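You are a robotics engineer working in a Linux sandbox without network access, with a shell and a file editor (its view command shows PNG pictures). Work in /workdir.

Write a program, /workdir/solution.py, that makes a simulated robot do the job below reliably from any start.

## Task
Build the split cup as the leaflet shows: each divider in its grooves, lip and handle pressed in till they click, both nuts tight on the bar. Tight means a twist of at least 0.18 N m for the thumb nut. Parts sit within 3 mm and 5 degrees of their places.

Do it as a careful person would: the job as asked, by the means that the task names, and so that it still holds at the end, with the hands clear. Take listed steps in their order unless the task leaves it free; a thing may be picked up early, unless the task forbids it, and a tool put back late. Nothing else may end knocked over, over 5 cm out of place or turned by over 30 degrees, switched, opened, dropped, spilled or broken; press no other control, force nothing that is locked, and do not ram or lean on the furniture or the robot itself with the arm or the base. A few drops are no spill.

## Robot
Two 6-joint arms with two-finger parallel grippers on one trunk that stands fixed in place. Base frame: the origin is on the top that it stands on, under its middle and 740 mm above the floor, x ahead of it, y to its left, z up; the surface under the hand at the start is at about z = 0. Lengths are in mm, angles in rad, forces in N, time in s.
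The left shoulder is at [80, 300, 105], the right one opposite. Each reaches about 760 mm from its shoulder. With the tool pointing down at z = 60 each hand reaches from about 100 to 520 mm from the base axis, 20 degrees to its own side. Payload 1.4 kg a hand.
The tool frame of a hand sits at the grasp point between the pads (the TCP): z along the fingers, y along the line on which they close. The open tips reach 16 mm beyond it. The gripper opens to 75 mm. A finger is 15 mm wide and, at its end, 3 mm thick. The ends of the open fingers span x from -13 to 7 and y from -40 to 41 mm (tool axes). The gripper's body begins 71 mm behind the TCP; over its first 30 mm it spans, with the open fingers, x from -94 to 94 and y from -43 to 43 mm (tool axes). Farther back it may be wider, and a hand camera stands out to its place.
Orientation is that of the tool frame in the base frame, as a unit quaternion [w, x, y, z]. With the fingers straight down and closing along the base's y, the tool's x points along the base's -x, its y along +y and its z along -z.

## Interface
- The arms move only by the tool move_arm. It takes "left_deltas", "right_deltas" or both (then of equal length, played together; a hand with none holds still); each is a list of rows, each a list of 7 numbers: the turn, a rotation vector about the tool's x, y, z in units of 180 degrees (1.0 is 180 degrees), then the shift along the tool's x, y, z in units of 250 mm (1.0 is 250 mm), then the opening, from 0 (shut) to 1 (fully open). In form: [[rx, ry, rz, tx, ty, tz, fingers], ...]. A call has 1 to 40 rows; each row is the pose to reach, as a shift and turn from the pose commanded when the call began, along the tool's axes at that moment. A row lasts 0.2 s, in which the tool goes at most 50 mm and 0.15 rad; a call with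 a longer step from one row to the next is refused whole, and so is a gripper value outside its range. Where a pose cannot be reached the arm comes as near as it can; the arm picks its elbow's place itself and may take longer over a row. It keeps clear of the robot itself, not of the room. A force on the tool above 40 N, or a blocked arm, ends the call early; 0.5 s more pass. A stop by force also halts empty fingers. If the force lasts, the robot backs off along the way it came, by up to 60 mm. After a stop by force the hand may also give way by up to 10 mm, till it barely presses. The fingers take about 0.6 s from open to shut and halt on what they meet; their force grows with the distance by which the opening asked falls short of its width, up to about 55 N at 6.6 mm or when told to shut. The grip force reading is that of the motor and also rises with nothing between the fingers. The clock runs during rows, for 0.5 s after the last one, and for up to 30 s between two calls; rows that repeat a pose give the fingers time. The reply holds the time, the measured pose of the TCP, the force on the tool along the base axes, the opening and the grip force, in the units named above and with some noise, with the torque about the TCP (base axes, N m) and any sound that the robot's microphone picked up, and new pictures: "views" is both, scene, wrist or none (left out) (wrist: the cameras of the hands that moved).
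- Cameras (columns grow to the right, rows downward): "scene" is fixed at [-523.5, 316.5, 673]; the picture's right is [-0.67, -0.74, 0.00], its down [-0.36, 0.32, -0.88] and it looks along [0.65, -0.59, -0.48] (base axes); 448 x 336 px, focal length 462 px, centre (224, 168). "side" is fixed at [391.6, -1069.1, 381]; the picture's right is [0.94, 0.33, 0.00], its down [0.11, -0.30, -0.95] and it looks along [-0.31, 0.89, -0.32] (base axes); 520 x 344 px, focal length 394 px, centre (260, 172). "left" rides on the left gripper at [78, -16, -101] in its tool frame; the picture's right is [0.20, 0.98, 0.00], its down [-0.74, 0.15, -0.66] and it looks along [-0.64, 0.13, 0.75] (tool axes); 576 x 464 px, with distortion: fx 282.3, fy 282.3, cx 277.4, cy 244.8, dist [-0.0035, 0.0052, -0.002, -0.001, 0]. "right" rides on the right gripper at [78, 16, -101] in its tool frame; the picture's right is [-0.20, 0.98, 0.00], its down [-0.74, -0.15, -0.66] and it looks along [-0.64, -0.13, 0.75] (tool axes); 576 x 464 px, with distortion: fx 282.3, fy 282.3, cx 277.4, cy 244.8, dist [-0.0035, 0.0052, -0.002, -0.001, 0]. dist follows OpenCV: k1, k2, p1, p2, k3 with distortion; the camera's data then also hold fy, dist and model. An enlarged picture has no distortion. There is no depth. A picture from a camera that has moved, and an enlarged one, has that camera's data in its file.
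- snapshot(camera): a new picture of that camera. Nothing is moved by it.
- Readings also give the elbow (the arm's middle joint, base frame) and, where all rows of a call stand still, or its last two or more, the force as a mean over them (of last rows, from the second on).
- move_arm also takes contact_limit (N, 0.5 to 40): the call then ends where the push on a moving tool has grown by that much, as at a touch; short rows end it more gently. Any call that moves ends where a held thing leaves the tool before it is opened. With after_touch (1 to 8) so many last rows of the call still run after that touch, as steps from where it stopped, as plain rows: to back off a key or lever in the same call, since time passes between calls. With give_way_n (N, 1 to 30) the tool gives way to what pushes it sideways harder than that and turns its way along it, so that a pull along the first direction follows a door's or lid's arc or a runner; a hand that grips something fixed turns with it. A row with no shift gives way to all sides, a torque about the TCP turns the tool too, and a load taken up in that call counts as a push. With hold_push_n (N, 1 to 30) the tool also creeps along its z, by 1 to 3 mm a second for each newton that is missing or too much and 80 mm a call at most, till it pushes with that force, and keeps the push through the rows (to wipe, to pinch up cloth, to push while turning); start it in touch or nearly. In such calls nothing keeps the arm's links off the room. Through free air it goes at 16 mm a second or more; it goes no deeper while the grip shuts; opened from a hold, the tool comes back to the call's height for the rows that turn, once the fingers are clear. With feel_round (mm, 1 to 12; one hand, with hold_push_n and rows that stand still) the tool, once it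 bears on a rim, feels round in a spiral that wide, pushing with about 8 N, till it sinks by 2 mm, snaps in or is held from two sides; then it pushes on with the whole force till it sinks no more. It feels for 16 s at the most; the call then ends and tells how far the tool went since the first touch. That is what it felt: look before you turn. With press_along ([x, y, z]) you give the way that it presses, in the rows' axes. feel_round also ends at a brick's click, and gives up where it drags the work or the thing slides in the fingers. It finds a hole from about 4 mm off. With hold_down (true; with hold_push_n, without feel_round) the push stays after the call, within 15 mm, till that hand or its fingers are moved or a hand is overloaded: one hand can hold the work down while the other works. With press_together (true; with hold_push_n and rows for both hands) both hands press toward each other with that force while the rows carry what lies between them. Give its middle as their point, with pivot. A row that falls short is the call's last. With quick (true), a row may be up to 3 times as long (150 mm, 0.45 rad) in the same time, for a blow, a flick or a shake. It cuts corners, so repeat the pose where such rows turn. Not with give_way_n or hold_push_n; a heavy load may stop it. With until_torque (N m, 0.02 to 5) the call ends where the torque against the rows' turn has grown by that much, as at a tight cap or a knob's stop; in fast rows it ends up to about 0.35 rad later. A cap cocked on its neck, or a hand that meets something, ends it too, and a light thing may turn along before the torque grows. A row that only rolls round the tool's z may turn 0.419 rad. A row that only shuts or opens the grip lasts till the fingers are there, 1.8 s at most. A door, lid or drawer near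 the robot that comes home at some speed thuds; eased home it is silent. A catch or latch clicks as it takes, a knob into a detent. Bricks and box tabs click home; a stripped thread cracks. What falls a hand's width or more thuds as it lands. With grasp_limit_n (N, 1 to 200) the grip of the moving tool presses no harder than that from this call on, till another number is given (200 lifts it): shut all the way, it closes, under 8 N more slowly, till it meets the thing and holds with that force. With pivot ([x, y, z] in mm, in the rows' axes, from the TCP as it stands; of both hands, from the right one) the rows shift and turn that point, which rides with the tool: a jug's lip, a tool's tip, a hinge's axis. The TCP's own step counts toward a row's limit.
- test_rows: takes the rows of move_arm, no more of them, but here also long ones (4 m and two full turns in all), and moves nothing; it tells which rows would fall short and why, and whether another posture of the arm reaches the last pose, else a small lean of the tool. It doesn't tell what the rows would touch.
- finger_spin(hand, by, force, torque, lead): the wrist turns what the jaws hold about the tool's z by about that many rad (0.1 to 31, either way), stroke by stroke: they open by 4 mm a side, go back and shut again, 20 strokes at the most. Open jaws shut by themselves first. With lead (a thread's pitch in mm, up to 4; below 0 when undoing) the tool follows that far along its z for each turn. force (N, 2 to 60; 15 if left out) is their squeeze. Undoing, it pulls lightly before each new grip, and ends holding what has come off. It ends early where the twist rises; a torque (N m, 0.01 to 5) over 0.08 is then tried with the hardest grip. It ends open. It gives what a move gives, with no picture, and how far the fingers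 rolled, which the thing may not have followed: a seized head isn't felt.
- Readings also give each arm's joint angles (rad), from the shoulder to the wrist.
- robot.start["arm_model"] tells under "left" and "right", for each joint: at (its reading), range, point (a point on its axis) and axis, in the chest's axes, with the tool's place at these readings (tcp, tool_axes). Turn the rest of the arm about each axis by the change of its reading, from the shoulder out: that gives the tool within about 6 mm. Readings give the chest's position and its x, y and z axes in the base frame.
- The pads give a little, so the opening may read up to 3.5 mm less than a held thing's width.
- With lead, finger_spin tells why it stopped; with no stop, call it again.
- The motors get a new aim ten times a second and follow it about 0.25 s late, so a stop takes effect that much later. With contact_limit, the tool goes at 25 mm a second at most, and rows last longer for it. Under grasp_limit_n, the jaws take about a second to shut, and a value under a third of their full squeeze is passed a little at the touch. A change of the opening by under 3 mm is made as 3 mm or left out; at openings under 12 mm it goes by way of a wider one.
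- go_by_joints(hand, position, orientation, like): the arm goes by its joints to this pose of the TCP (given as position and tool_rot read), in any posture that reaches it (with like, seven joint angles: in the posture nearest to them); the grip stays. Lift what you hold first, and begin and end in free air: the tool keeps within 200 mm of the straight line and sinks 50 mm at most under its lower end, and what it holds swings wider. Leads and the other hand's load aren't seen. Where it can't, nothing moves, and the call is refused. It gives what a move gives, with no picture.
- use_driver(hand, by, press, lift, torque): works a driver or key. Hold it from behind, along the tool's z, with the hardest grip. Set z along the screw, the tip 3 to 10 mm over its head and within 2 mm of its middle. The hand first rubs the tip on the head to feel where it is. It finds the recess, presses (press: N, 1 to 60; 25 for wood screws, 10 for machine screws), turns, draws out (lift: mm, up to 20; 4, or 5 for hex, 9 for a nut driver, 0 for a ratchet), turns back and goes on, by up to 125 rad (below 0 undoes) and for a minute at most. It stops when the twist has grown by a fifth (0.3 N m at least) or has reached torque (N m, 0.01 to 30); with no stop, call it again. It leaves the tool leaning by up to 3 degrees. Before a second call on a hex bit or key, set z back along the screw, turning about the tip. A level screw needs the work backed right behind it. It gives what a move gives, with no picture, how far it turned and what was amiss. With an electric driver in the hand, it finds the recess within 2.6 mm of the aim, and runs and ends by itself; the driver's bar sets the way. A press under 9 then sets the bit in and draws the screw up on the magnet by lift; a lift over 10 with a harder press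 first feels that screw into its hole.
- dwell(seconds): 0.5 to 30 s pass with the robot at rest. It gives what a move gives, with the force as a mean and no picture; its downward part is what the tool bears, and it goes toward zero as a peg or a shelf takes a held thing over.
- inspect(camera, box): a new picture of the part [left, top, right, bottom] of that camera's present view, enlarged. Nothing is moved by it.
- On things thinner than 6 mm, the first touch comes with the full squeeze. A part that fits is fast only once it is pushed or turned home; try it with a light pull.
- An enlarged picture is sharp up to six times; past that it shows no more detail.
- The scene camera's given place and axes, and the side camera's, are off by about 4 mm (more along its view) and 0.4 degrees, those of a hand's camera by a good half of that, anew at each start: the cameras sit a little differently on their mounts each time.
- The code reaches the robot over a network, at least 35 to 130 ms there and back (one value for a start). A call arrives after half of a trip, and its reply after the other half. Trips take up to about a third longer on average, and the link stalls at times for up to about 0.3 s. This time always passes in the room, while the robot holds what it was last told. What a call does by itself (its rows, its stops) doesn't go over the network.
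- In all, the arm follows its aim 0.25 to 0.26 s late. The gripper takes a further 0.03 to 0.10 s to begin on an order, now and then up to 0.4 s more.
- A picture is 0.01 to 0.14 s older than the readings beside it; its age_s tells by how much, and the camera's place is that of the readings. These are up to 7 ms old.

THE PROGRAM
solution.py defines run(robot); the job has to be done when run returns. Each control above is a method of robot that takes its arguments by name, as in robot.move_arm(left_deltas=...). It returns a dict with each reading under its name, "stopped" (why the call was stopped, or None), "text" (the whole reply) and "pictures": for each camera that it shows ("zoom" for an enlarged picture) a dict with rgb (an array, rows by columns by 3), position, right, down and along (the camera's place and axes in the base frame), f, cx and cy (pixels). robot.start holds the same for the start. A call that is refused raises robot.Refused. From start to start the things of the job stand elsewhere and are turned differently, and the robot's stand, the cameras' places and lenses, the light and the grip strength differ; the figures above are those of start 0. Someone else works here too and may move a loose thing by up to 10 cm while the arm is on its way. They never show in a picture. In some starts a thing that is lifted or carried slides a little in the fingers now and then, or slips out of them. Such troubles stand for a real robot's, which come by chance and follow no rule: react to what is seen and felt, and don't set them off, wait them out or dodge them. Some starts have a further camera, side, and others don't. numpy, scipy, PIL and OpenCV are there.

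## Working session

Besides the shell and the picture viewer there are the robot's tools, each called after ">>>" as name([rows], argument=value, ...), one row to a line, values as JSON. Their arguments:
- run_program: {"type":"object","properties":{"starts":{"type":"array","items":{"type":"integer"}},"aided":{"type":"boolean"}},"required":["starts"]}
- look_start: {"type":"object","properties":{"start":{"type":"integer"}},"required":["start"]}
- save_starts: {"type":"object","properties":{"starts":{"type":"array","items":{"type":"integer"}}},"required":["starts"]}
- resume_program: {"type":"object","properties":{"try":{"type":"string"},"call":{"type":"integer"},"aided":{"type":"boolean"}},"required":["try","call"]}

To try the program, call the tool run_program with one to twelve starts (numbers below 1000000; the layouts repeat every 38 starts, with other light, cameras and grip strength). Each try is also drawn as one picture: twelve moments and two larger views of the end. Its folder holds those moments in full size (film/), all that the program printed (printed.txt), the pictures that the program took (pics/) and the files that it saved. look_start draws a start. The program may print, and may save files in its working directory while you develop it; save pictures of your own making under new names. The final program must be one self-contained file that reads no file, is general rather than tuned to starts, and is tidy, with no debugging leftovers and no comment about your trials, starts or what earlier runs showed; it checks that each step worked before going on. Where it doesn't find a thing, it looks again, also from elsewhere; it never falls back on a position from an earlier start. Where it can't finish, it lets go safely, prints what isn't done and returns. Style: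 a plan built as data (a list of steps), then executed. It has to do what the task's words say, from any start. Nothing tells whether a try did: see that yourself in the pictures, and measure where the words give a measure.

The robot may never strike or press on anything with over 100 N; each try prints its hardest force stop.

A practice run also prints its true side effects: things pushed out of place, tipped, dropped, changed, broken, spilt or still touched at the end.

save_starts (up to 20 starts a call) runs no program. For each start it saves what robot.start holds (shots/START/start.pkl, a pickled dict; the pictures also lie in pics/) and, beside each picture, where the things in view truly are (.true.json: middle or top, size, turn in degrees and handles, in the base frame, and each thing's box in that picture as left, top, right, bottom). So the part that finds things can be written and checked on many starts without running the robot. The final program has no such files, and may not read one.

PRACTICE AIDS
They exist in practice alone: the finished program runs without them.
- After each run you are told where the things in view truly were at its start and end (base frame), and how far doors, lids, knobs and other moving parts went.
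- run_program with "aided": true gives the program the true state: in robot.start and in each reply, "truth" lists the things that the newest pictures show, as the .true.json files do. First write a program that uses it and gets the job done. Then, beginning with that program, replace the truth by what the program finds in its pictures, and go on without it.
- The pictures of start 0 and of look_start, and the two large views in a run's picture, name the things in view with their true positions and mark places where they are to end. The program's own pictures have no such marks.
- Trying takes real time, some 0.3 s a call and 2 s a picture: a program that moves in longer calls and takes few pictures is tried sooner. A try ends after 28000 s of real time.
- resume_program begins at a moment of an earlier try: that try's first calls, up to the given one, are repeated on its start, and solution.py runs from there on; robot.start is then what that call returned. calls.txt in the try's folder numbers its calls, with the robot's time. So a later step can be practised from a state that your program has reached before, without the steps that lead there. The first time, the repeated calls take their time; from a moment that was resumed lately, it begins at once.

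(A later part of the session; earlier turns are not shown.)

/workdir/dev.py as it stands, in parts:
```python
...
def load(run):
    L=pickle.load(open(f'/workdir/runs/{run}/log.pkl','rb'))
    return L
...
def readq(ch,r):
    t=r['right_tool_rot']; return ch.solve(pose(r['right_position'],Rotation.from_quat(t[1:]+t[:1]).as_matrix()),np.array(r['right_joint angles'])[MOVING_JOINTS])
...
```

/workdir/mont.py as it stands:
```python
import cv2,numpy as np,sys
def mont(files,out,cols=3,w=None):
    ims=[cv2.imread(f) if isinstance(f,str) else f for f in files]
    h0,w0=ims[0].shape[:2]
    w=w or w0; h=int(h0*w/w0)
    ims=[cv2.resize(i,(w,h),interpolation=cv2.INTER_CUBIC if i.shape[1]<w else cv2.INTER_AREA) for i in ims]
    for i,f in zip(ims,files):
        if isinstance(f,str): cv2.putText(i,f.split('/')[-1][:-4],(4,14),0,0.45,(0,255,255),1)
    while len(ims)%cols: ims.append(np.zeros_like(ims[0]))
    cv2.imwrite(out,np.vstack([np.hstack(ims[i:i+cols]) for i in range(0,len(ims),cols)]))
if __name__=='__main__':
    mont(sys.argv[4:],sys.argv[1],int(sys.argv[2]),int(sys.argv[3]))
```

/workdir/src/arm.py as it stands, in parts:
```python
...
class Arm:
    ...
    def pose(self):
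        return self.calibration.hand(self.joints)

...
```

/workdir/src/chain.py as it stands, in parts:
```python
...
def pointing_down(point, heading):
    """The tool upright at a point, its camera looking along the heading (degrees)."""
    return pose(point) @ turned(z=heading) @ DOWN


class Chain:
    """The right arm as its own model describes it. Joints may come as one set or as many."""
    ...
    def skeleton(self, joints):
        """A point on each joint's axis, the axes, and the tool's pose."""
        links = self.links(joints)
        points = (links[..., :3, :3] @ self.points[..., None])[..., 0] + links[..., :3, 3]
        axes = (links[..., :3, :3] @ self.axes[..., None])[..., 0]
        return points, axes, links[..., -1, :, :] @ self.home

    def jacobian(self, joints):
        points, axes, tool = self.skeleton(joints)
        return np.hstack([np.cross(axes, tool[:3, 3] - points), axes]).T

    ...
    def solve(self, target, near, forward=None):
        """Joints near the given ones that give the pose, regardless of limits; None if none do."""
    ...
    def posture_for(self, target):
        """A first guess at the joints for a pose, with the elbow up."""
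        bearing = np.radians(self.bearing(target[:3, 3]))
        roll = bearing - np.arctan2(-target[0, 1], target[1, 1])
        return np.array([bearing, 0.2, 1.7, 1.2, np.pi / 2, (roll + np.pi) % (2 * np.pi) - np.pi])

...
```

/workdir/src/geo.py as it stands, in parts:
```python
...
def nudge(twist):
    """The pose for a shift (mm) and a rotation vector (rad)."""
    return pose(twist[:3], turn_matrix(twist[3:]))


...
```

```bash
cd /workdir && cat exp/div0.py dev_head.py build.py dev.py t_surv.py
```

```text
def run(robot):
    arm=Arm(robot); cal=arm.calibration; views=survey(arm); calibrate(arm,views)
    dbg(np.degrees(cal.errors*cal.SPREAD)[:12],(cal.errors*cal.SPREAD)[12:]*([1,1,1,57,57,57]*2))
    rack=cal.place('cup')@shifted(0,-225); placed=[]
    D={k:(sh,shifted(RACK_SLOTS[k],0,6)@turned(y=l)) for k,(sh,l) in enumerate([(MEDIUM,1.3),(NARROW,-1.3),(NARROW,-1.3),(WIDE,1.3),(MEDIUM,-1.3)])}
    for k,gr in [(3,0),(4,1),(1,-2)]:
        sh,loc=D[k]; hold=pointing_down((0,7,73),-90)
        t=rack@loc@hold
        arm.swing_to(arm.reachable_joints(shifted(z=80)@t),16); arm.glide(shifted(z=42)@t); arm.set_opening(16)
        v=arm.look(apply(rack,RACK.points)); m=v.locate(assembled([(RACK,np.eye(4)),*D.values()]),rack,(3,3,3,1,1,1),reach=10); dbg('rack',m.quality,g6(rack,m.place))
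        cal.learn('rack',RACK,v,m.place); seen=inverse(v.camera)@m.place; cal.posed(v); rack=v.camera@seen
        m=v.locate(sh,rack@loc,(1,2,.5,.5,1.5,.5),[(RACK,rack)],reach=3); dbg('div',m.quality,g6(rack@loc,m.place)); del D[k]
        t=m.place@hold; arm.settle(shifted(z=34)@t,(0,0,TIP),1); arm.glide(t,step=8); arm.settle(t,(0,0,TIP),.6)
        arm.set_opening(0); dbg('grip',arm.opening,arm.reply['right_grip_force'],g6(t,arm.pose),arm.force)
        grip=inverse(arm.pose)@m.place; foot=grip[:3,3]
        arm.glide(shifted(z=32)@t,foot,6); dbg('up',g6(arm.goal_pose,arm.pose),arm.force); arm.glide(shifted(z=116)@t,foot)
        cup=cal.place('cup'); seat=shifted(gr*GROOVE_PITCH,0,0); w=sh.corners[:,1].max()
        at=lambda z:cup@seat@shifted(z=z)@inverse(grip)
        st=lambda:g6(np.eye(4),inverse(cup@seat)@arm.pose@grip)
        if k==3:
            arm.swing_to(arm.reachable_joints(shifted(-70,-60)@cup@shifted(z=124)@turned(z=70)@inverse(grip),foot)); ext(arm,apply(arm.pose@grip,(0,0,40)),6)
        arm.swing_to(arm.reachable_joints(at(124),foot)); arm.glide(at(RIM+7),foot,10)
        def see(tag):
            nonlocal cup,grip
            v=arm.look(np.vstack([apply(cup,CUP.points[CUP.points[:,2]>60]),apply(arm.pose@grip,sh.corners[sh.corners[:,1]>0])]))
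            bl=[(s,cup@p) for s,p in placed]
            h=v.locate(sh,arm.pose@grip,(.4,2,2,2,.4,.4),[(CUP,cup),*bl],reach=3); g2=inverse(arm.pose)@h.place
            c=v.locate(CUP,cup,(1.5,1.5,1.5,.4,.4,.4),[(sh,h.place),*bl],reach=3)
            dbg(tag,'held',h.quality,g6(arm.pose@grip,h.place),'cup',c.quality,g6(cup@shifted(z=76),c.place@shifted(z=76))); grip,cup=g2,c.place; dbg('   now',st(),arm.force)
        ends=lambda:apply(grip,[(0,w,0),(0,-w,0)])
        arm.settle(at(RIM+7),ends(),1); see('hover')
        arm.settle(at(RIM+2),ends(),.5); see('mouth')
        for z in (RIM-2,RIM-6,RIM-14,RIM-30,RIM-50,FLOOR+3,FLOOR-2,FLOOR-5):
            ok=arm.glide(at(z),foot,3,contact_limit=12); dbg('z',z,ok,st(),arm.force)
            if z in (RIM-6,FLOOR-2) or not ok: see('in')
            if not ok or st()[2]>z+6: break
        if st()[2]>30: ext(arm,cup[:3,3]+[0,0,80],6); return
        arm.glide(shifted(z=.5)@arm.pose,foot,3); arm.set_opening(10); dbg('open',arm.opening,st()); arm.glide(shifted(z=80)@arm.goal_pose,step=10); arm.set_opening(10)
        v=arm.look(apply(cup,CUP.points[CUP.points[:,2]>60])); placed.append((sh,seat@shifted(z=FLOOR)))
        c=v.locate(CUP,cup,(1.5,1.5,1.5,.4,.4,.4),[(s,cup@p) for s,p in placed],reach=3); cup=c.place
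        h=v.locate(sh,cup@placed[-1][1],(1,1,3,2,1,1),[(CUP,cup)],reach=3); dbg('placed',c.quality,h.quality,g6(np.eye(4),inverse(cup@seat)@h.place))
import pickle as _pk, time as _tm, traceback as _tb
class _Rec:
    def __init__(s,robot):
        s._r=robot; s.start=robot.start; s.Refused=robot.Refused; s.log=[('start',{},s._slim(robot.start))]
    def _slim(s,r):
        r=dict(r); r['pictures']={k:dict(v,rgb=cv2.imencode('.png',v['rgb'])[1].tobytes()) for k,v in (r.get('pictures') or {}).items()}
        return r
    def __getattr__(s,name):
        def call(**kw):
            try: r=getattr(s._r,name)(**kw)
            except s.Refused as e:
                s.log.append((name,kw,{'refused':str(e)})); raise
            s.log.append((name,kw,s._slim(r))); return r
        return call
_REC=None; _OUT=None
def dbg(*a):
    with np.printoptions(precision=2,suppress=True,linewidth=250):
        print(f'[{len(_REC.log)-1 if _REC else 0}]',*[round(float(x),2) if isinstance(x,(float,np.floating)) else x for x in a],file=_OUT,flush=True)
_run=run
def run(robot):
    global _REC,_OUT
    _OUT=open('debug.txt','w')
    _REC=_Rec(robot); t=_tm.process_time()
    try: _run(_REC)
    except Exception: print(_tb.format_exc())
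    finally:
        print('cpu',round(_tm.process_time()-t),'calls',len(_REC.log),'pictures',sum(len(e[2].get('pictures',())) for e in _REC.log))
        _pk.dump(_REC.log,open('log.pkl','wb'))
def g6(a,b):
    g=gap_between(a,b); return np.r_[g[:3],np.degrees(g[3:])]
def ext(arm,point,zoom=4,cam=None):
    P=arm.robot.start['pictures']; cam=cam or ('side' if 'side' in P else 'scene'); p=P[cam]; v=np.array(point)-p['position']; d=v@p['along']
    H,W=p['rgb'].shape[:2]; a,b=W/zoom/2,H/zoom/2
    u=np.clip(p['cx']+p['f']*(v@p['right'])/d,a,W-a); w=np.clip(p['cy']+p['f']*(v@p['down'])/d,b,H-b)
    arm.robot.inspect(camera=cam,box=[float(u-a),float(w-b),float(u+a),float(w+b)]); dbg('ext picture')
import sys,re
def join(names):
    out=[]
    for n in names:
        t=open(n if '/' in n or n.endswith('.py') else f'src/{n}.py').read()
        t=re.sub(r'^from \w+ import \*\n','',t,flags=re.M).strip('\n')
        out.append(t)
    return '\n\n\n'.join(out)+'\n'
if __name__=='__main__':
    open('solution.py','w').write(join(sys.argv[1:]+['dev_head.py']))
import sys,pickle,time,glob; sys.path.insert(0,'/workdir/src')
from calibration import *
from mont import mont
np.set_printoptions(precision=2,suppress=True,linewidth=220)
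def load(run):
    L=pickle.load(open(f'/workdir/runs/{run}/log.pkl','rb'))
    return L
def unpack(v): return dict(v,rgb=cv2.imdecode(np.frombuffer(v['rgb'],np.uint8),1))
def readq(ch,r):
    t=r['right_tool_rot']; return ch.solve(pose(r['right_position'],Rotation.from_quat(t[1:]+t[:1]).as_matrix()),np.array(r['right_joint angles'])[MOVING_JOINTS])
def views(run):
    L=load(run); ch=Chain(L[0][2]); V={}
    for i,(n,kw,r) in enumerate(L):
        if 'right_position' in r: last=r
        for k in ('right','zoom'):
            if k in r.get('pictures',{}): V[i]=View([Picture(unpack(r['pictures'][k]))],readq(ch,last),last['right_opening'])
    return ch,V,L
def draw(view,items,k=0,scale=2,blockers=(),gamma=1):
    pic=view.pictures[k]; im=cv2.resize(cv2.LUT(pic.rgb[:,:,::-1],(255*(np.arange(256)/255)**gamma).astype(np.uint8)),None,fx=scale,fy=scale,interpolation=cv2.INTER_CUBIC)
    for j,(shape,place) in enumerate(items):
        c,px,n=view.drawn(shape,place,view.showing(shape,place,[*blockers,*items[:j],*items[j+1:]]),pic)
        for p in (px+.5)*scale-.5: cv2.circle(im,tuple((p*16).astype(int).tolist()),18,[(255,0,255),(0,255,0),(0,255,255),(255,0,0)][j%4],-1,cv2.LINE_AA,4)
    return im
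def g6(a,b):
    g=gap_between(a,b); return np.r_[g[:3],np.degrees(g[3:])]
from dev import *
cals=pickle.load(open('cals.pkl','rb'))
FR=assembled([(RACK,np.eye(4))]+[(NARROW,shifted(x,0,6)) for x in RACK_SLOTS]); FS=assembled([(STAND,np.eye(4)),(LIP,LIP_IN_STAND),(HANDLE,HANDLE_IN_STAND)])
for st,cal in cals.items():
    ch,V,L=views(f'008_start{st}'); K=sorted(V); t=time.time()
    S=[cal.posed(V[k]) for k in K[2:] if V[k].pictures[0].distortion is not None][:6]
    print(st)
    for name,sh,hs in [('rack',FR,range(0,180,3)),('stand',FS,range(0,360,4)),('bar',BAR,range(0,180,2)),('nut',NUT,(0,10,20))]:
        R=[]
        for v in S:
            for m in v.search(sh,np.eye(4),v.ground_point((288,230),0),330,hs,3):
                f=v.locate(sh,m.place,(3,3,1.5,.7,.7,8 if name=='nut' else 3),reach=0,tries=1)
                R.append((f.quality,m.quality,*f.place[:2,3].round(),round(heading_of(f.place))))
        R.sort(key=lambda r:-r[0]*r[1]); U=[]
        for r in R:
            if all(np.hypot(r[2]-u[2],r[3]-u[3])>12 for u in U): U.append(r)
        print('  ',name,' | '.join('%.2f %.2f %d %d %d'%u for u in U[:4 if name=='nut' else 2]),round(time.time()-t,1))
```

View /workdir/runs/009_start0/pics/052_zoom.png

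```text
The path /workdir/runs/009_start0/pics/052_zoom.png does not exist. Please provide a valid path.
```

```bash
cd /workdir && ls runs/009_start0 runs/009_start0/pics | head -80; tail -n +2 runs/009_start0/debug.txt | cut -c1-230 | head -120; cat shots/0/pics/000_scene.true.json | head -c 3000
```

```text
runs/009_start0:
calls.txt
debug.txt
film
film.png
log.pkl
pics
printed.txt
solution.py

runs/009_start0/pics:
000_left.json
000_left.png
000_right.json
000_right.png
000_scene.json
000_scene.png
000_side.json
000_side.png
006_zoom.json
006_zoom.png
008_right.json
008_right.png
012_right.json
012_right.png
015_right.json
015_right.png
019_right.json
019_right.png
022_right.json
022_right.png
026_right.json
026_right.png
030_zoom.json
030_zoom.png
034_zoom.json
034_zoom.png
038_zoom.json
038_zoom.png
042_zoom.json
042_zoom.png
045_zoom.json
045_zoom.png
049_zoom.json
049_zoom.png
054_zoom.json
054_zoom.png
064_zoom.json
064_zoom.png
069_zoom.json
069_zoom.png
077_zoom.json
077_zoom.png
080_zoom.json
080_zoom.png
091_zoom.json
091_zoom.png
096_zoom.json
096_zoom.png
107_zoom.json
107_zoom.png
115_zoom.json
115_zoom.png
118_zoom.json
118_zoom.png
125_zoom.json
125_zoom.png
131_zoom.json
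131_zoom.png
136_zoom.json
136_zoom.png
150_zoom.json
150_zoom.png
160_zoom.json
160_zoom.png
164_zoom.json
164_zoom.png
170_zoom.json
170_zoom.png
177_zoom.json
[22] cup first 0.75 [ 289.53 -185.53    4.57]
[25] cup 0.9 [-12.8   -2.91  -1.33   0.34   0.83  -0.25]
[28] cup 0.88 [ 3.42 -0.3   1.   -0.27 -0.15  0.22]
[31] cup 0.86 [ 0.67 -1.08 -0.41 -0.1   0.17 -0.21]
[34] cup 0.84 [-0.01  1.13  1.23  0.3   0.15 -0.12]
[37] cup 0.9 [-0.28  0.36 -0.02  0.31 -0.01  0.23]
[40] cup 0.91 [-1.15 -1.72 -0.5  -0.14 -0.    0.11]
[40] [-0.    0.18 -1.   -5.45  1.45 -2.65  0.   -0.01 -0.04  0.27  0.42  0.  ] [ 0.    0.   -3.82 -0.2  -0.64  0.    2.47  0.13 -0.58 -0.03  0.37 -0.05]
[44] rack 0.8 [ 0.98 -3.13  1.32 -0.36 -0.27 -0.19]
[44] div 0.86 [-0.13 -0.41  0.02 -0.23  0.16  0.04]
[46]   settle 1 0.9
[47]   settle 0 0.53
[48] grip 2.0 55.4 [ 0.38  0.04 -0.63  0.07 -0.13 -0.01] [-0.45  0.04  1.1 ]
[49] up [ 0.48 -0.4  -1.8  -0.01 -0.04  0.14] [ 0.  -0.3 -1.5]
[52] ext picture
[55]   settle 1 0.55
[56] hover held 0.7 [ 0.9   2.33 -1.95  0.72 -0.23  0.05] cup 0.9 [-0.32  0.13  0.01  0.07  0.08  0.09]
[56]    now [ 0.81  2.3  81.41  0.65 -1.79  0.1 ] [2.2 1.  4.1]
[62]   settle 5 0.36
[63] mouth held 0.89 [-0.02 -0.19 -2.07 -1.23  0.6  -0.03] cup 0.89 [-0.47 -0.6  -0.29 -0.09 -0.25 -0.09]
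[63]    now [ 0.65  0.56 76.89 -0.97 -0.45  0.15] [1.4 0.3 0.5]
[64] z 74.3 True [ 0.55 -0.21 73.72 -0.02 -0.07  0.06] [0.4 1.2 0.4]
[65] z 70.3 True [ 0.54 -0.21 69.51 -0.03 -0.06  0.13] [1.8 1.2 0.7]
[66] in held 0.89 [-0.08 -0.31 -0.24 -0.19  0.06  0.07] cup 0.87 [ 0.35  0.01  0.04  0.16 -0.12 -0.06]
[66]    now [ 0.1  -0.55 69.23 -0.38  0.12  0.28] [1.8 1.2 0.7]
[67] z 62.3 True [ 0.03  0.55 61.74 -0.06  0.1   0.22] [ 1.3 -1.1 -1.4]
[68] z 46.3 True [ 0.57 -0.39 45.17  0.01  0.02  0.06] [2.  1.3 0.2]
[69] z 26.3 True [ 1.81 -0.18 30.74  0.08 -0.54  0.05] [0.3 1.  4. ]
[70] z 12.0 True [ 2.14  0.13 18.74  0.09 -0.38  0.05] [2.6 0.5 6.3]
[72] open 9.4 [ 1.89 -0.23 19.99  0.3  -0.14  0.07]
[75] placed 0.85 0.86 [-1.26 -0.6  10.58 -0.44  1.05  0.02]
[79] rack 0.8 [ 0.81  0.82 -0.09 -0.08 -0.13  0.08]
[79] div 0.92 [-0.2  -0.17  0.08 -0.12  0.15 -0.04]
[81]   settle 1 0.5
[82]   settle 0 0.44
[83] grip 2.0 54.3 [ 0.5   0.32  0.19 -0.06 -0.18 -0.05] [-2.14  0.99  0.42]
[84] up [ 0.1   1.27 -1.05  0.12  0.13  0.04] [ 0.2 -0.2 -2.3]
[87]   settle 0 0.53
[88] hover held 0.96 [ 0.38 -0.8   0.33 -0.46  0.08  0.04] cup 0.87 [-0.49 -1.68  0.22  0.54 -0.16 -0.19]
[88]    now [ 0.48  1.28 83.58 -1.06 -1.12  0.25] [-1.9  1.3 -0.5]
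[94]   settle 5 0.37
[95] mouth held 0.96 [-0.   -0.11  0.37 -0.19  0.06  0.02] cup 0.86 [ 0.32  0.02  0.13 -0.04 -0.04  0.12]
[95]    now [-0.31 -0.51 78.77 -0.12  0.01 -0.01] [-1.   0.5 -0.3]
[96] z 74.3 True [ 0.79 -0.92 73.38  0.09 -0.07  0.  ] [0.4 1.  0.7]
[97] z 70.3 True [-0.03 -0.73 69.6   0.09  0.08  0.09] [1.8 0.3 1.3]
[98] in held 0.96 [-0.05  0.05  0.1  -0.03  0.03 -0.02] cup 0.87 [-0.23  0.16 -0.17  0.11  0.1  -0.02]
[98]    now [ 0.16 -0.83 69.91 -0.04  0.02  0.09] [1.8 0.3 1.3]
[99] z 62.3 True [ 0.32 -0.78 62.39 -0.04 -0.14  0.09] [2.2 1.2 0.7]
[100] z 46.3 True [ 0.34 -1.08 46.03  0.04 -0.22  0.01] [-1.8 -0.2 -0.1]
[101] z 26.3 True [ 0.65 -0.   26.69  0.2  -0.23  0.1 ] [ 0.7 -0.2  1.3]
[102] z 12.0 True [ 1.33  0.63 17.81  0.36 -0.56  0.11] [2.1 0.4 5.9]
[103] z 7.0 True [ 1.78  0.49 16.07  0.35 -0.72  0.27] [2.5 0.7 6.7]
[104] in held 0.96 [-0.66 -0.26  0.05 -0.2   0.52 -0.11] cup 0.85 [ 1.32  0.67 -0.03 -0.1   0.14  0.08]
[104]    now [-0.04 -0.37 16.22  0.24 -0.34  0.07] [2.5 0.7 6.7]
[106] open 9.8 [-0.28  0.22 17.8   0.25 -0.5   0.07]
[109] placed 0.86 0.81 [-0.52 -0.52 11.01 -0.41  0.15 -0.01]
[113] rack 0.8 [ 0.2  -1.25  0.57  0.08 -0.13 -0.26]
[113] div 0.85 [-0.09  0.12  0.23  0.02  0.06 -0.04]
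[116]   settle 2 0.66
[118]   settle 1 0.47
[119] grip 2.0 55.0 [ 0.6  -0.19 -1.12  0.07  0.14 -0.08] [-1.67  0.58 -0.08]
[120] up [ 0.82 -0.73  0.24 -0.01  0.06 -0.08] [-0.7  0.2 -1.7]
[124]   settle 1 0.45
[125] hover held 0.93 [ 0.02  0.    0.43 -0.47  0.36 -0.04] cup 0.86 [-1.16 -0.94 -0.25  0.38  0.01  0.23]
[125]    now [ 1.    0.98 83.18 -0.41 -1.91 -0.19] [-1.   0.  -0.1]
[134]   settle 8 0.82
[135] mouth held 0.93 [ 0.02 -0.01  0.44 -0.18  0.06  0.02] cup 0.86 [ 0.07  0.07  0.1  -0.02 -0.02  0.  ]
[135]    now [ 0.46  0.5  79.32 -0.01 -0.55  0.05] [-1.9 -1.5 -0.4]
[136] z 74.3 True [-0.36  1.2  74.19 -0.05  0.01 -0.1 ] [ 0.8 -0.2  0. ]
[137] z 70.3 True [ 0.37  1.85 70.77  0.1   0.01 -0.01] [-1.2 -2.6  0.5]
[138] in held 0.95 [ 0.04 -0.36  0.51 -0.46  0.02  0.01] cup 0.86 [ 0.14  0.64  0.11  0.08  0.03 -0.01]
[138]    now [ 0.27  0.84 71.16 -0.44 -0.    0.02] [-1.2 -2.6  0.5]
[139] z 62.3 True [-0.38 -1.39 61.06 -0.33  0.16 -0.13] [1.3 1.2 1.1]
[140] z 46.3 True [-0.37 -1.06 46.49 -0.25  0.07 -0.13] [ 1.6 -0.4  0.9]
[141] z 26.3 True [ 0.83 -0.89 25.78 -0.18 -0.33 -0.14] [2.1 0.6 3.1]
[142] z 12.0 True [ 0.92 -0.27 12.97 -0.01 -0.33 -0.13] [0.6 0.  4.7]
[143] z 7.0 True [ 0.92 -0.04 12.97 -0.01 -0.33 -0.13] [ 1.7 -0.8  5.7]
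[144] in held 0.9 [-0.01 -0.24 -0.07 -0.16  0.04 -0.07] cup 0.84 [ 0.84  0.21 -0.   -0.   -0.01 -0.08]
[144]    now [ 0.05 -0.54 12.91 -0.16 -0.28 -0.12] [ 1.7 -0.8  5.7]
[145] z 4.0 True [ 0.65 -1.41 12.67 -0.1  -0.2  -0.28] [-0.8  0.2  8.8]
[147] open 9.8 [ 0.72 -1.4  14.47 -0.1  -0.2  -0.28]
[150] placed 0.85 0.81 [-0.16  0.21 11.09  0.48  0.22 -0.19]
{"time_s": 0.0, "things": [{"name": "narrow divider", "centre": [254.0, -425.0, 47.0], "size": [78.0, 2.0, 82.0], "yaw": -90.0, "tilt": 1, "foot_top_z": [6.0, 88.0], "box": [222, 162, 243, 194]}, {"name": "medium divider", "centre": [374.0, -425.0, 47.0], "size": [103.0, 2.0, 82.0], "yaw": -90.0, "tilt": 1, "foot_top_z": [6.0, 88.0], "box": [195, 146, 219, 177]}, {"name": "wide divider", "centre": [336.0, -425.0, 47.0], "size": [111.0, 2.0, 82.0], "yaw": -90.0, "tilt": 1, "foot_top_z": [6.0, 88.0], "box": [198, 151, 228, 184]}, {"name": "medium divider", "centre": [216.0, -425.0, 47.0], "size": [103.0, 2.0, 82.0], "yaw": -90.0, "tilt": 1, "foot_top_z": [6.0, 88.0], "box": [228, 169, 242, 201]}, {"name": "narrow divider", "centre": [294.0, -425.0, 47.0], "size": [78.0, 2.0, 82.0], "yaw": -90.0, "tilt": 1, "foot_top_z": [6.0, 88.0], "box": [212, 156, 234, 188]}, {"name": "clamp bar", "centre": [220.0, -52.0, 6.0], "size": [22.0, 166.0, 12.0], "yaw": -98.0, "tilt": 0, "foot_top_z": [0.0, 12.0], "box": [102, 232, 142, 280]}, {"name": "thumb nut", "centre": [132.0, -516.0, 8.0], "size": [30.0, 30.0, 15.0], "yaw": -109.0, "tilt": 0, "foot_top_z": [0.0, 15.0], "box": [284, 190, 295, 199]}, {"name": "thumb nut", "centre": [386.0, -560.0, 8.0], "size": [30.0, 30.0, 15.0], "yaw": -121.0, "tilt": 0, "foot_top_z": [0.0, 15.0], "box": [231, 152, 241, 160]}, {"name": "cup handle", "centre": [231.0, 50.0, 42.0], "size": [60.0, 16.0, 62.0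], "yaw": -90.0, "tilt": 3, "foot_top_z": [10.0, 75.0], "box": [55, 241, 86, 279]}, {"name": "pouring lip", "centre": [301.0, 48.0, 39.0], "size": [36.0, 41.0, 42.0], "yaw": -90.0, "tilt": 2, "foot_top_z": [17.0, 61.0], "box": [46, 231, 71, 251]}, {"name": "scraper", "centre": [278.0, -630.0, 61.0], "size": [17.0, 5.0, 104.0], "yaw": -90.0, "tilt": 0, "foot_top_z": [9.0, 113.0], "box": [275, 129, 281, 157]}, {"name": "scraper", "centre": [338.0, -630.0, 61.0], "size": [17.0, 5.0, 104.0], "yaw": -90.0, "tilt": 0, "foot_top_z": [9.0, 113.0]}, {"name": "beaker", "centre": [253.0, -730.0, 45.0], "size": [85.0, 85.0, 90.0], "yaw": -90.0, "tilt": 0, "foot_top_z": [0.0, 90.0], "box": [292, 128, 321, 162]}, {"name": "flat stick", "centre": [235.0, 505.0, 109.0], "size": [200.0, 25.0, 2.0], "yaw": 180.0, "tilt": 76, "foot_top_z": [12.0, 206.0]}, {"name": "drip glass", "centre": [218.0, 505.0, 50.0], "size": [48.0, 48.0, 100.0], "yaw": -90.0, "tilt": 0, "foot_top_z": [0.0, 100.0]}, {"name": "paddle", "centre": [363.0, -730.0, 83.0], "size": [74.0, 68.0, 166.0], "yaw": -90.0, "tilt": 0, "foot_top_z": [0.0, 166.0]}]}
```

View /workdir/start0/pics/000_side.png

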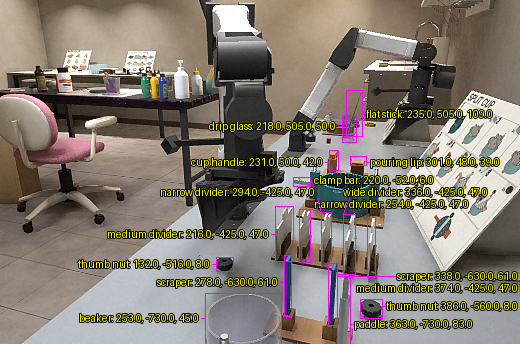

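```bash
cd /workdir && python mont.py pics/a.png 2 620 runs/009_start0/pics/064_zoom.png runs/009_start0/pics/069_zoom.png runs/009_start0/pics/107_zoom.png runs/009_start0/pics/177_zoom.png
```

```text
(no output)
```

View /workdir/pics/a.png

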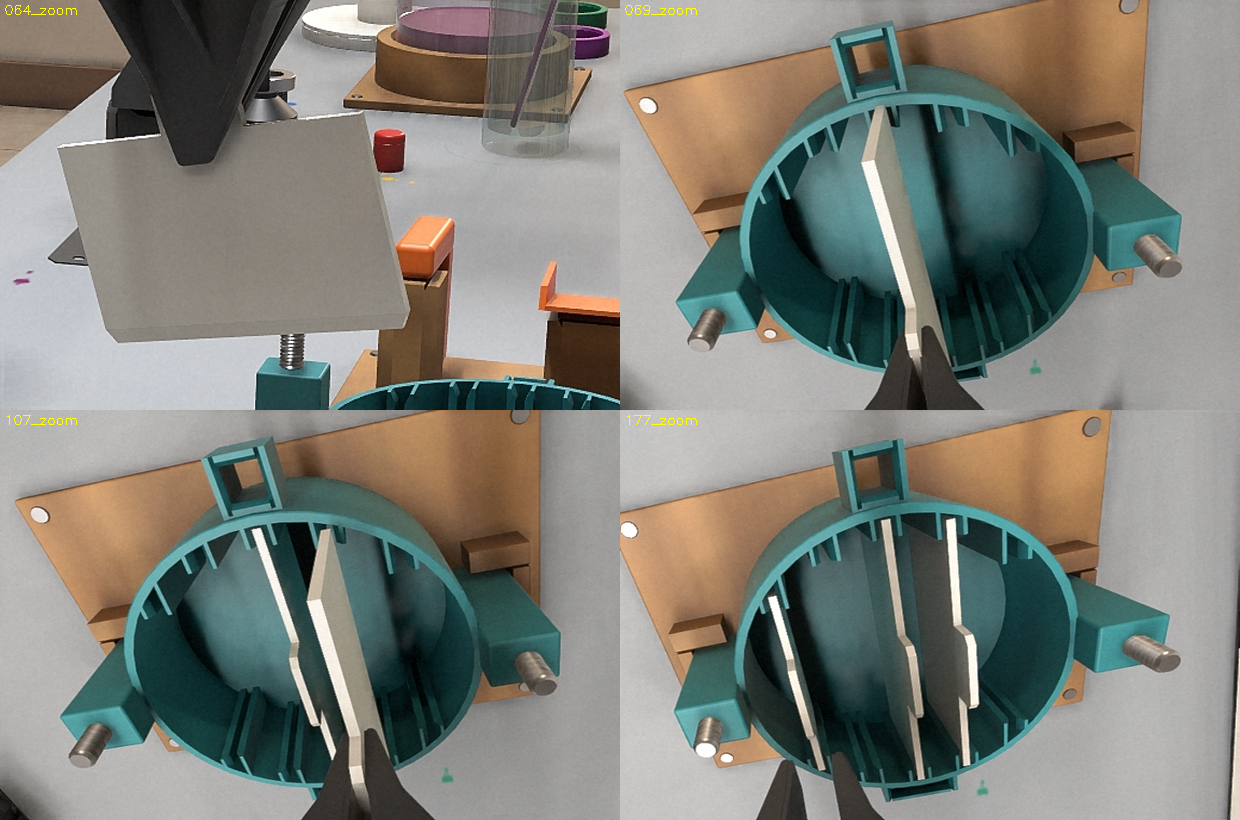

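```bash
cd /workdir && cat > t_k.py <<'E'
from dev import *
import sys
def track(run):
    L=load(run); ch=Chain(L[0][2]); cmd=None; out=[]
    for i,(n,kw,r) in enumerate(L):
        if n=='go_by_joints':
            o=kw['orientation']; cmd=pose(kw['position'],Rotation.from_quat(o[1:]+o[:1]).as_matrix())
        elif n=='move_arm' and cmd is not None:
            row=np.array(kw['right_deltas'][-1]); cmd=cmd@nudge(np.r_[row[3:6]*250,row[:3]*np.pi])
            if r['stopped']: cmd=None
        else: continue
        if cmd is None: continue
        q=readq(ch,r); qc=ch.solve(cmd,q); J=ch.jacobian(q)
        F=np.r_[np.array(r['right_wrist_force'])*1e-3,r['right_torque']]
        out.append((i,qc-q,-J.T@F))
    return out
if __name__=='__main__':
  for run in sys.argv[1:]:
    o=track(run); d=np.array([x[1] for x in o]); t=np.array([x[2] for x in o])
    print(run,len(o),[ (round(float(np.polyfit(d[:,j],t[:,j],1)[0]),1),round(float(np.corrcoef(d[:,j],t[:,j])[0,1]),2)) for j in range(6)])
    if len(sys.argv)==2:
        for i,a,b in o:
            if i in (69,70,102,103,142,143,145): print(i,a*1000,b)
E
python t_k.py 009_start0; python t_k.py $(ls runs | grep 008_); python - <<'E'
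import pickle
L=pickle.load(open('/workdir/runs/009_start0/log.pkl','rb'))
print({k:v for k,v in L[48][2].items() if k not in('truth',)})
print({k:v for k,v in L[145][2].items() if k in('text',)})
E
```

```text
009_start0 118 [(7.9, 0.14), (41.8, 0.51), (58.5, 0.4), (1.8, 0.02), (-6.8, -0.16), (5.5, 0.24)]
69 [ -0.34   9.22  15.71 -12.84  -4.39  -0.57] [-0.19  0.82  0.98 -0.04  0.31 -0.02]
70 [ -0.26   6.64  27.55 -24.84  -3.73  -0.41] [ 0.1   1.26  2.    0.32 -0.05 -0.1 ]
102 [  3.22  13.28  15.77 -15.82   0.51   3.92] [ 0.1   1.42  1.9   0.34  0.01 -0.1 ]
103 [  3.97  16.89  25.08 -26.06  -0.21   7.4 ] [ 0.04  1.53  2.12  0.34  0.05 -0.1 ]
142 [ 0.59  7.63  4.5  -3.91 -5.52  0.79] [ 0.08  0.88  1.22  0.03  0.09 -0.04]
143 [  0.23  11.25  21.67 -24.64  -5.42   0.43] [ 0.33  1.12  1.74  0.26 -0.11 -0.08]
145 [  2.99  13.02  31.38 -38.8   -6.63   0.87] [-0.09  1.63  1.79 -0.36  0.04 -0.  ]
008_start0 60 [(25.4, 0.44), (-25.1, -0.4), (89.6, 0.51), (-35.7, -0.23), (-7.3, -0.09), (7.9, 0.39)]
008_start1 60 [(33.6, 0.47), (-36.1, -0.5), (117.4, 0.55), (2.6, 0.02), (-21.5, -0.2), (2.3, 0.09)]
008_start11 60 [(6.8, 0.09), (-35.6, -0.55), (121.4, 0.68), (-71.7, -0.45), (10.1, 0.11), (2.8, 0.08)]
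008_start16 60 [(23.3, 0.45), (-17.7, -0.27), (53.6, 0.38), (6.0, 0.06), (-5.2, -0.05), (0.1, 0.01)]
008_start2 60 [(23.9, 0.32), (-36.5, -0.51), (139.8, 0.63), (-29.4, -0.16), (3.6, 0.02), (4.1, 0.13)]
008_start21 60 [(28.3, 0.55), (-12.7, -0.22), (46.5, 0.3), (14.5, 0.11), (-29.9, -0.36), (6.0, 0.29)]
008_start26 60 [(24.9, 0.36), (-21.0, -0.25), (160.7, 0.65), (-36.0, -0.19), (-16.4, -0.14), (8.1, 0.24)]
008_start27 60 [(16.6, 0.28), (-39.8, -0.54), (112.4, 0.56), (-4.0, -0.02), (-21.3, -0.16), (3.0, 0.12)]
008_start30 60 [(11.5, 0.16), (-36.2, -0.48), (52.0, 0.29), (23.7, 0.2), (-19.5, -0.19), (5.1, 0.19)]
008_start4 60 [(37.3, 0.43), (-28.7, -0.43), (107.2, 0.59), (-7.1, -0.05), (-15.0, -0.14), (8.3, 0.34)]
008_start6 60 [(15.1, 0.26), (-42.9, -0.53), (144.0, 0.65), (-29.0, -0.15), (-18.0, -0.22), (9.5, 0.31)]
008_start8 60 [(14.9, 0.24), (-25.0, -0.34), (74.7, 0.36), (2.9, 0.02), (-18.1, -0.16), (-3.2, -0.12)]
{'stopped': None, 'text': "time: 67.9\nleft_position: [400.2, 296.0, 108.3]\nleft_tool_rot: [-0.005, 0.0, 1.0, -0.002]\nleft_wrist_force: [-0.2, 0.1, 0.1]\nleft_mean force: [0.04, -0.02, 0.07]\nleft_torque: [0.01, 0.0, -0.01]\nleft_opening: 74.9\nleft_grip_force: 0.2\nleft_joint angles: [0.009, 0.449, 0.0, 1.342, 1.361, 1.566, 0.009]\nleft_elbow: [194.0, 299.1, 342.9]\nright_position: [343.3, -411.2, 79.8]\nright_tool_rot: [-0.065, 0.725, 0.686, -0.02]\nright_wrist_force: [0.7, 0.8, 0.4]\nright_mean force: [-0.45, 0.04, 1.1]\nright_torque: [-0.11, 0.1, 0.05]\nright_opening: 2.0\nright_grip_force: 55.4\nright_joint angles: [-0.504, 0.325, 0.0, 1.644, 1.309, 1.571, 1.122]\nright_elbow: [151.0, -350.1, 355.0]\nright joints allow a turn about the tool's z of: [0.873, -3.316]\nchest position: [-0.1, 0.1, 105.0]\nchest axes: [[1.0, 0.0, 0.0], [0.0, 1.0, 0.0], [0.0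, 0.0, 1.0]]", 'time': 67.9, 'left_position': [400.2, 296.0, 108.3], 'left_tool_rot': [-0.005, 0.0, 1.0, -0.002], 'left_wrist_force': [-0.2, 0.1, 0.1], 'left_mean force': [0.04, -0.02, 0.07], 'left_torque': [0.01, 0.0, -0.01], 'left_opening': 74.9, 'left_grip_force': 0.2, 'left_joint angles': [0.009, 0.449, 0.0, 1.342, 1.361, 1.566, 0.009], 'left_elbow': [194.0, 299.1, 342.9], 'right_position': [343.3, -411.2, 79.8], 'right_tool_rot': [-0.065, 0.725, 0.686, -0.02], 'right_wrist_force': [0.7, 0.8, 0.4], 'right_mean force': [-0.45, 0.04, 1.1], 'right_torque': [-0.11, 0.1, 0.05], 'right_opening': 2.0, 'right_grip_force': 55.4, 'right_joint angles': [-0.504, 0.325, 0.0, 1.644, 1.309, 1.571, 1.122], 'right_elbow': [151.0, -350.1, 355.0], "right joints allow a turn about the tool's z of": [0.873, -3.316], 'chest position': [-0.1, 0.1, 105.0], 'chest axes': [[1.0, 0.0, 0.0], [0.0, 1.0, 0.0], [0.0, 0.0, 1.0]], 'pictures': {}}
{'text': "time: 187.1\nleft_position: [400.2, 296.0, 108.3]\nleft_tool_rot: [-0.005, 0.0, 1.0, -0.002]\nleft_wrist_force: [0.1, -1.0, 1.1]\nleft_torque: [0.0, -0.01, 0.02]\nleft_opening: 74.9\nleft_grip_force: 0.1\nleft_joint angles: [0.009, 0.449, 0.0, 1.342, 1.361, 1.566, 0.009]\nleft_elbow: [194.0, 299.1, 342.9]\nright_position: [258.7, -204.7, 80.9]\nright_tool_rot: [-0.05, 0.726, 0.685, -0.033]\nright_wrist_force: [-0.8, 0.2, 8.8]\nright_torque: [-0.47, -0.04, -0.03]\nright_opening: 2.0\nright_grip_force: 55.0\nright_joint angles: [0.215, -0.15, 0.0, 2.15, 1.25, 1.52, 1.841]\nright_elbow: [41.1, -303.9, 366.0]\nright joints allow a turn about the tool's z of: [0.175, -4.189]\nchest position: [-0.1, 0.1, 105.0]\nchest axes: [[1.0, 0.0, 0.0001], [0.0, 1.0, -0.0001], [-0.0001, 0.0001, 1.0]]"}
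```

```bash
cd /workdir && cat > t.py <<'E'
from dev import *
L=load('009_start0'); ch=Chain(L[0][2]); print(ch.low,ch.high)
K=np.array([80,80,80,10,10,10.])
for name,p,h,d in [('lip',(295,-265,95),90,30),('handle',(295,-133,90),90,30),('div',(295,-200,83),90,30),('div',(295,-200,83),-90,30),('nut',(226,-200,125),0,16),('nut',(364,-200,125),0,16)]:
    t=pointing_down(p,h); q=ch.solve(t,ch.posture_for(t)); J=ch.jacobian(q)
    print(name,q,'lever',J[2],'lead for 25N',J[2]*-25e-3/K)
    print(ch.skeleton(q)[0].round().tolist())
E
python t.py
```

```text
[-2.58 -1.54  0.03 -1.54  0.03 -2.06] [3.02 2.06 3.05 1.54 3.11 2.06]
lip [ 0.32 -0.08  2.03  1.2   1.57 -1.25] lever [   0.   -213.93 -236.09   14.05   41.61   -0.  ] lead for 25N [-0.    0.07  0.07 -0.04 -0.1   0.  ]
[[60.0, -300.0, 64.0], [79.0, -294.0, 105.0], [58.0, -301.0, 368.0], [295.0, -221.0, 335.0], [333.0, -208.0, 261.0], [295.0, -221.0, 226.0]]
handle [ 0.73  0.18  1.77  1.19  1.57 -0.84] lever [   0.   -266.46 -220.48   29.42   32.64   -0.  ] lead for 25N [-0.    0.08  0.07 -0.07 -0.08  0.  ]
[[60.0, -300.0, 64.0], [75.0, -287.0, 105.0], [109.0, -256.0, 365.0], [295.0, -89.0, 330.0], [324.0, -63.0, 256.0], [295.0, -89.0, 221.0]]
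div [ 0.55  0.03  1.96  1.15  1.57 -1.02] lever [   0.   -232.65 -225.12   23.01   37.42   -0.  ] lead for 25N [-0.    0.07  0.07 -0.06 -0.09  0.  ]
[[60.0, -300.0, 64.0], [77.0, -290.0, 105.0], [83.0, -286.0, 369.0], [295.0, -156.0, 323.0], [329.0, -135.0, 249.0], [295.0, -156.0, 214.0]]
div [ 0.23 -0.1   2.09  1.15  1.57  1.8 ] lever [   0.   -231.8  -258.58  -10.22  -42.83   -0.  ] lead for 25N [-0.    0.07  0.08  0.03  0.11  0.  ]
[[60.0, -300.0, 64.0], [79.0, -295.0, 105.0], [53.0, -302.0, 368.0], [295.0, -244.0, 323.0], [333.0, -235.0, 249.0], [295.0, -244.0, 214.0]]
nut [ 0.44 -0.15  1.96  1.33  1.57  0.44] lever [   0.   -172.88 -212.58   39.71  -19.     -0.  ] lead for 25N [-0.    0.05  0.07 -0.1   0.05  0.  ]
[[60.0, -300.0, 64.0], [78.0, -291.0, 105.0], [42.0, -308.0, 366.0], [270.0, -200.0, 365.0], [306.0, -183.0, 291.0], [270.0, -200.0, 256.0]]
nut [0.28 0.35 1.41 1.38 1.57 0.28] lever [   0.   -299.81 -209.72   42.27  -12.24   -0.  ] lead for 25N [-0.    0.09  0.07 -0.11  0.03  0.  ]
[[60.0, -300.0, 64.0], [79.0, -294.0, 105.0], [166.0, -270.0, 353.0], [408.0, -200.0, 365.0], [446.0, -189.0, 291.0], [408.0, -200.0, 256.0]]
```

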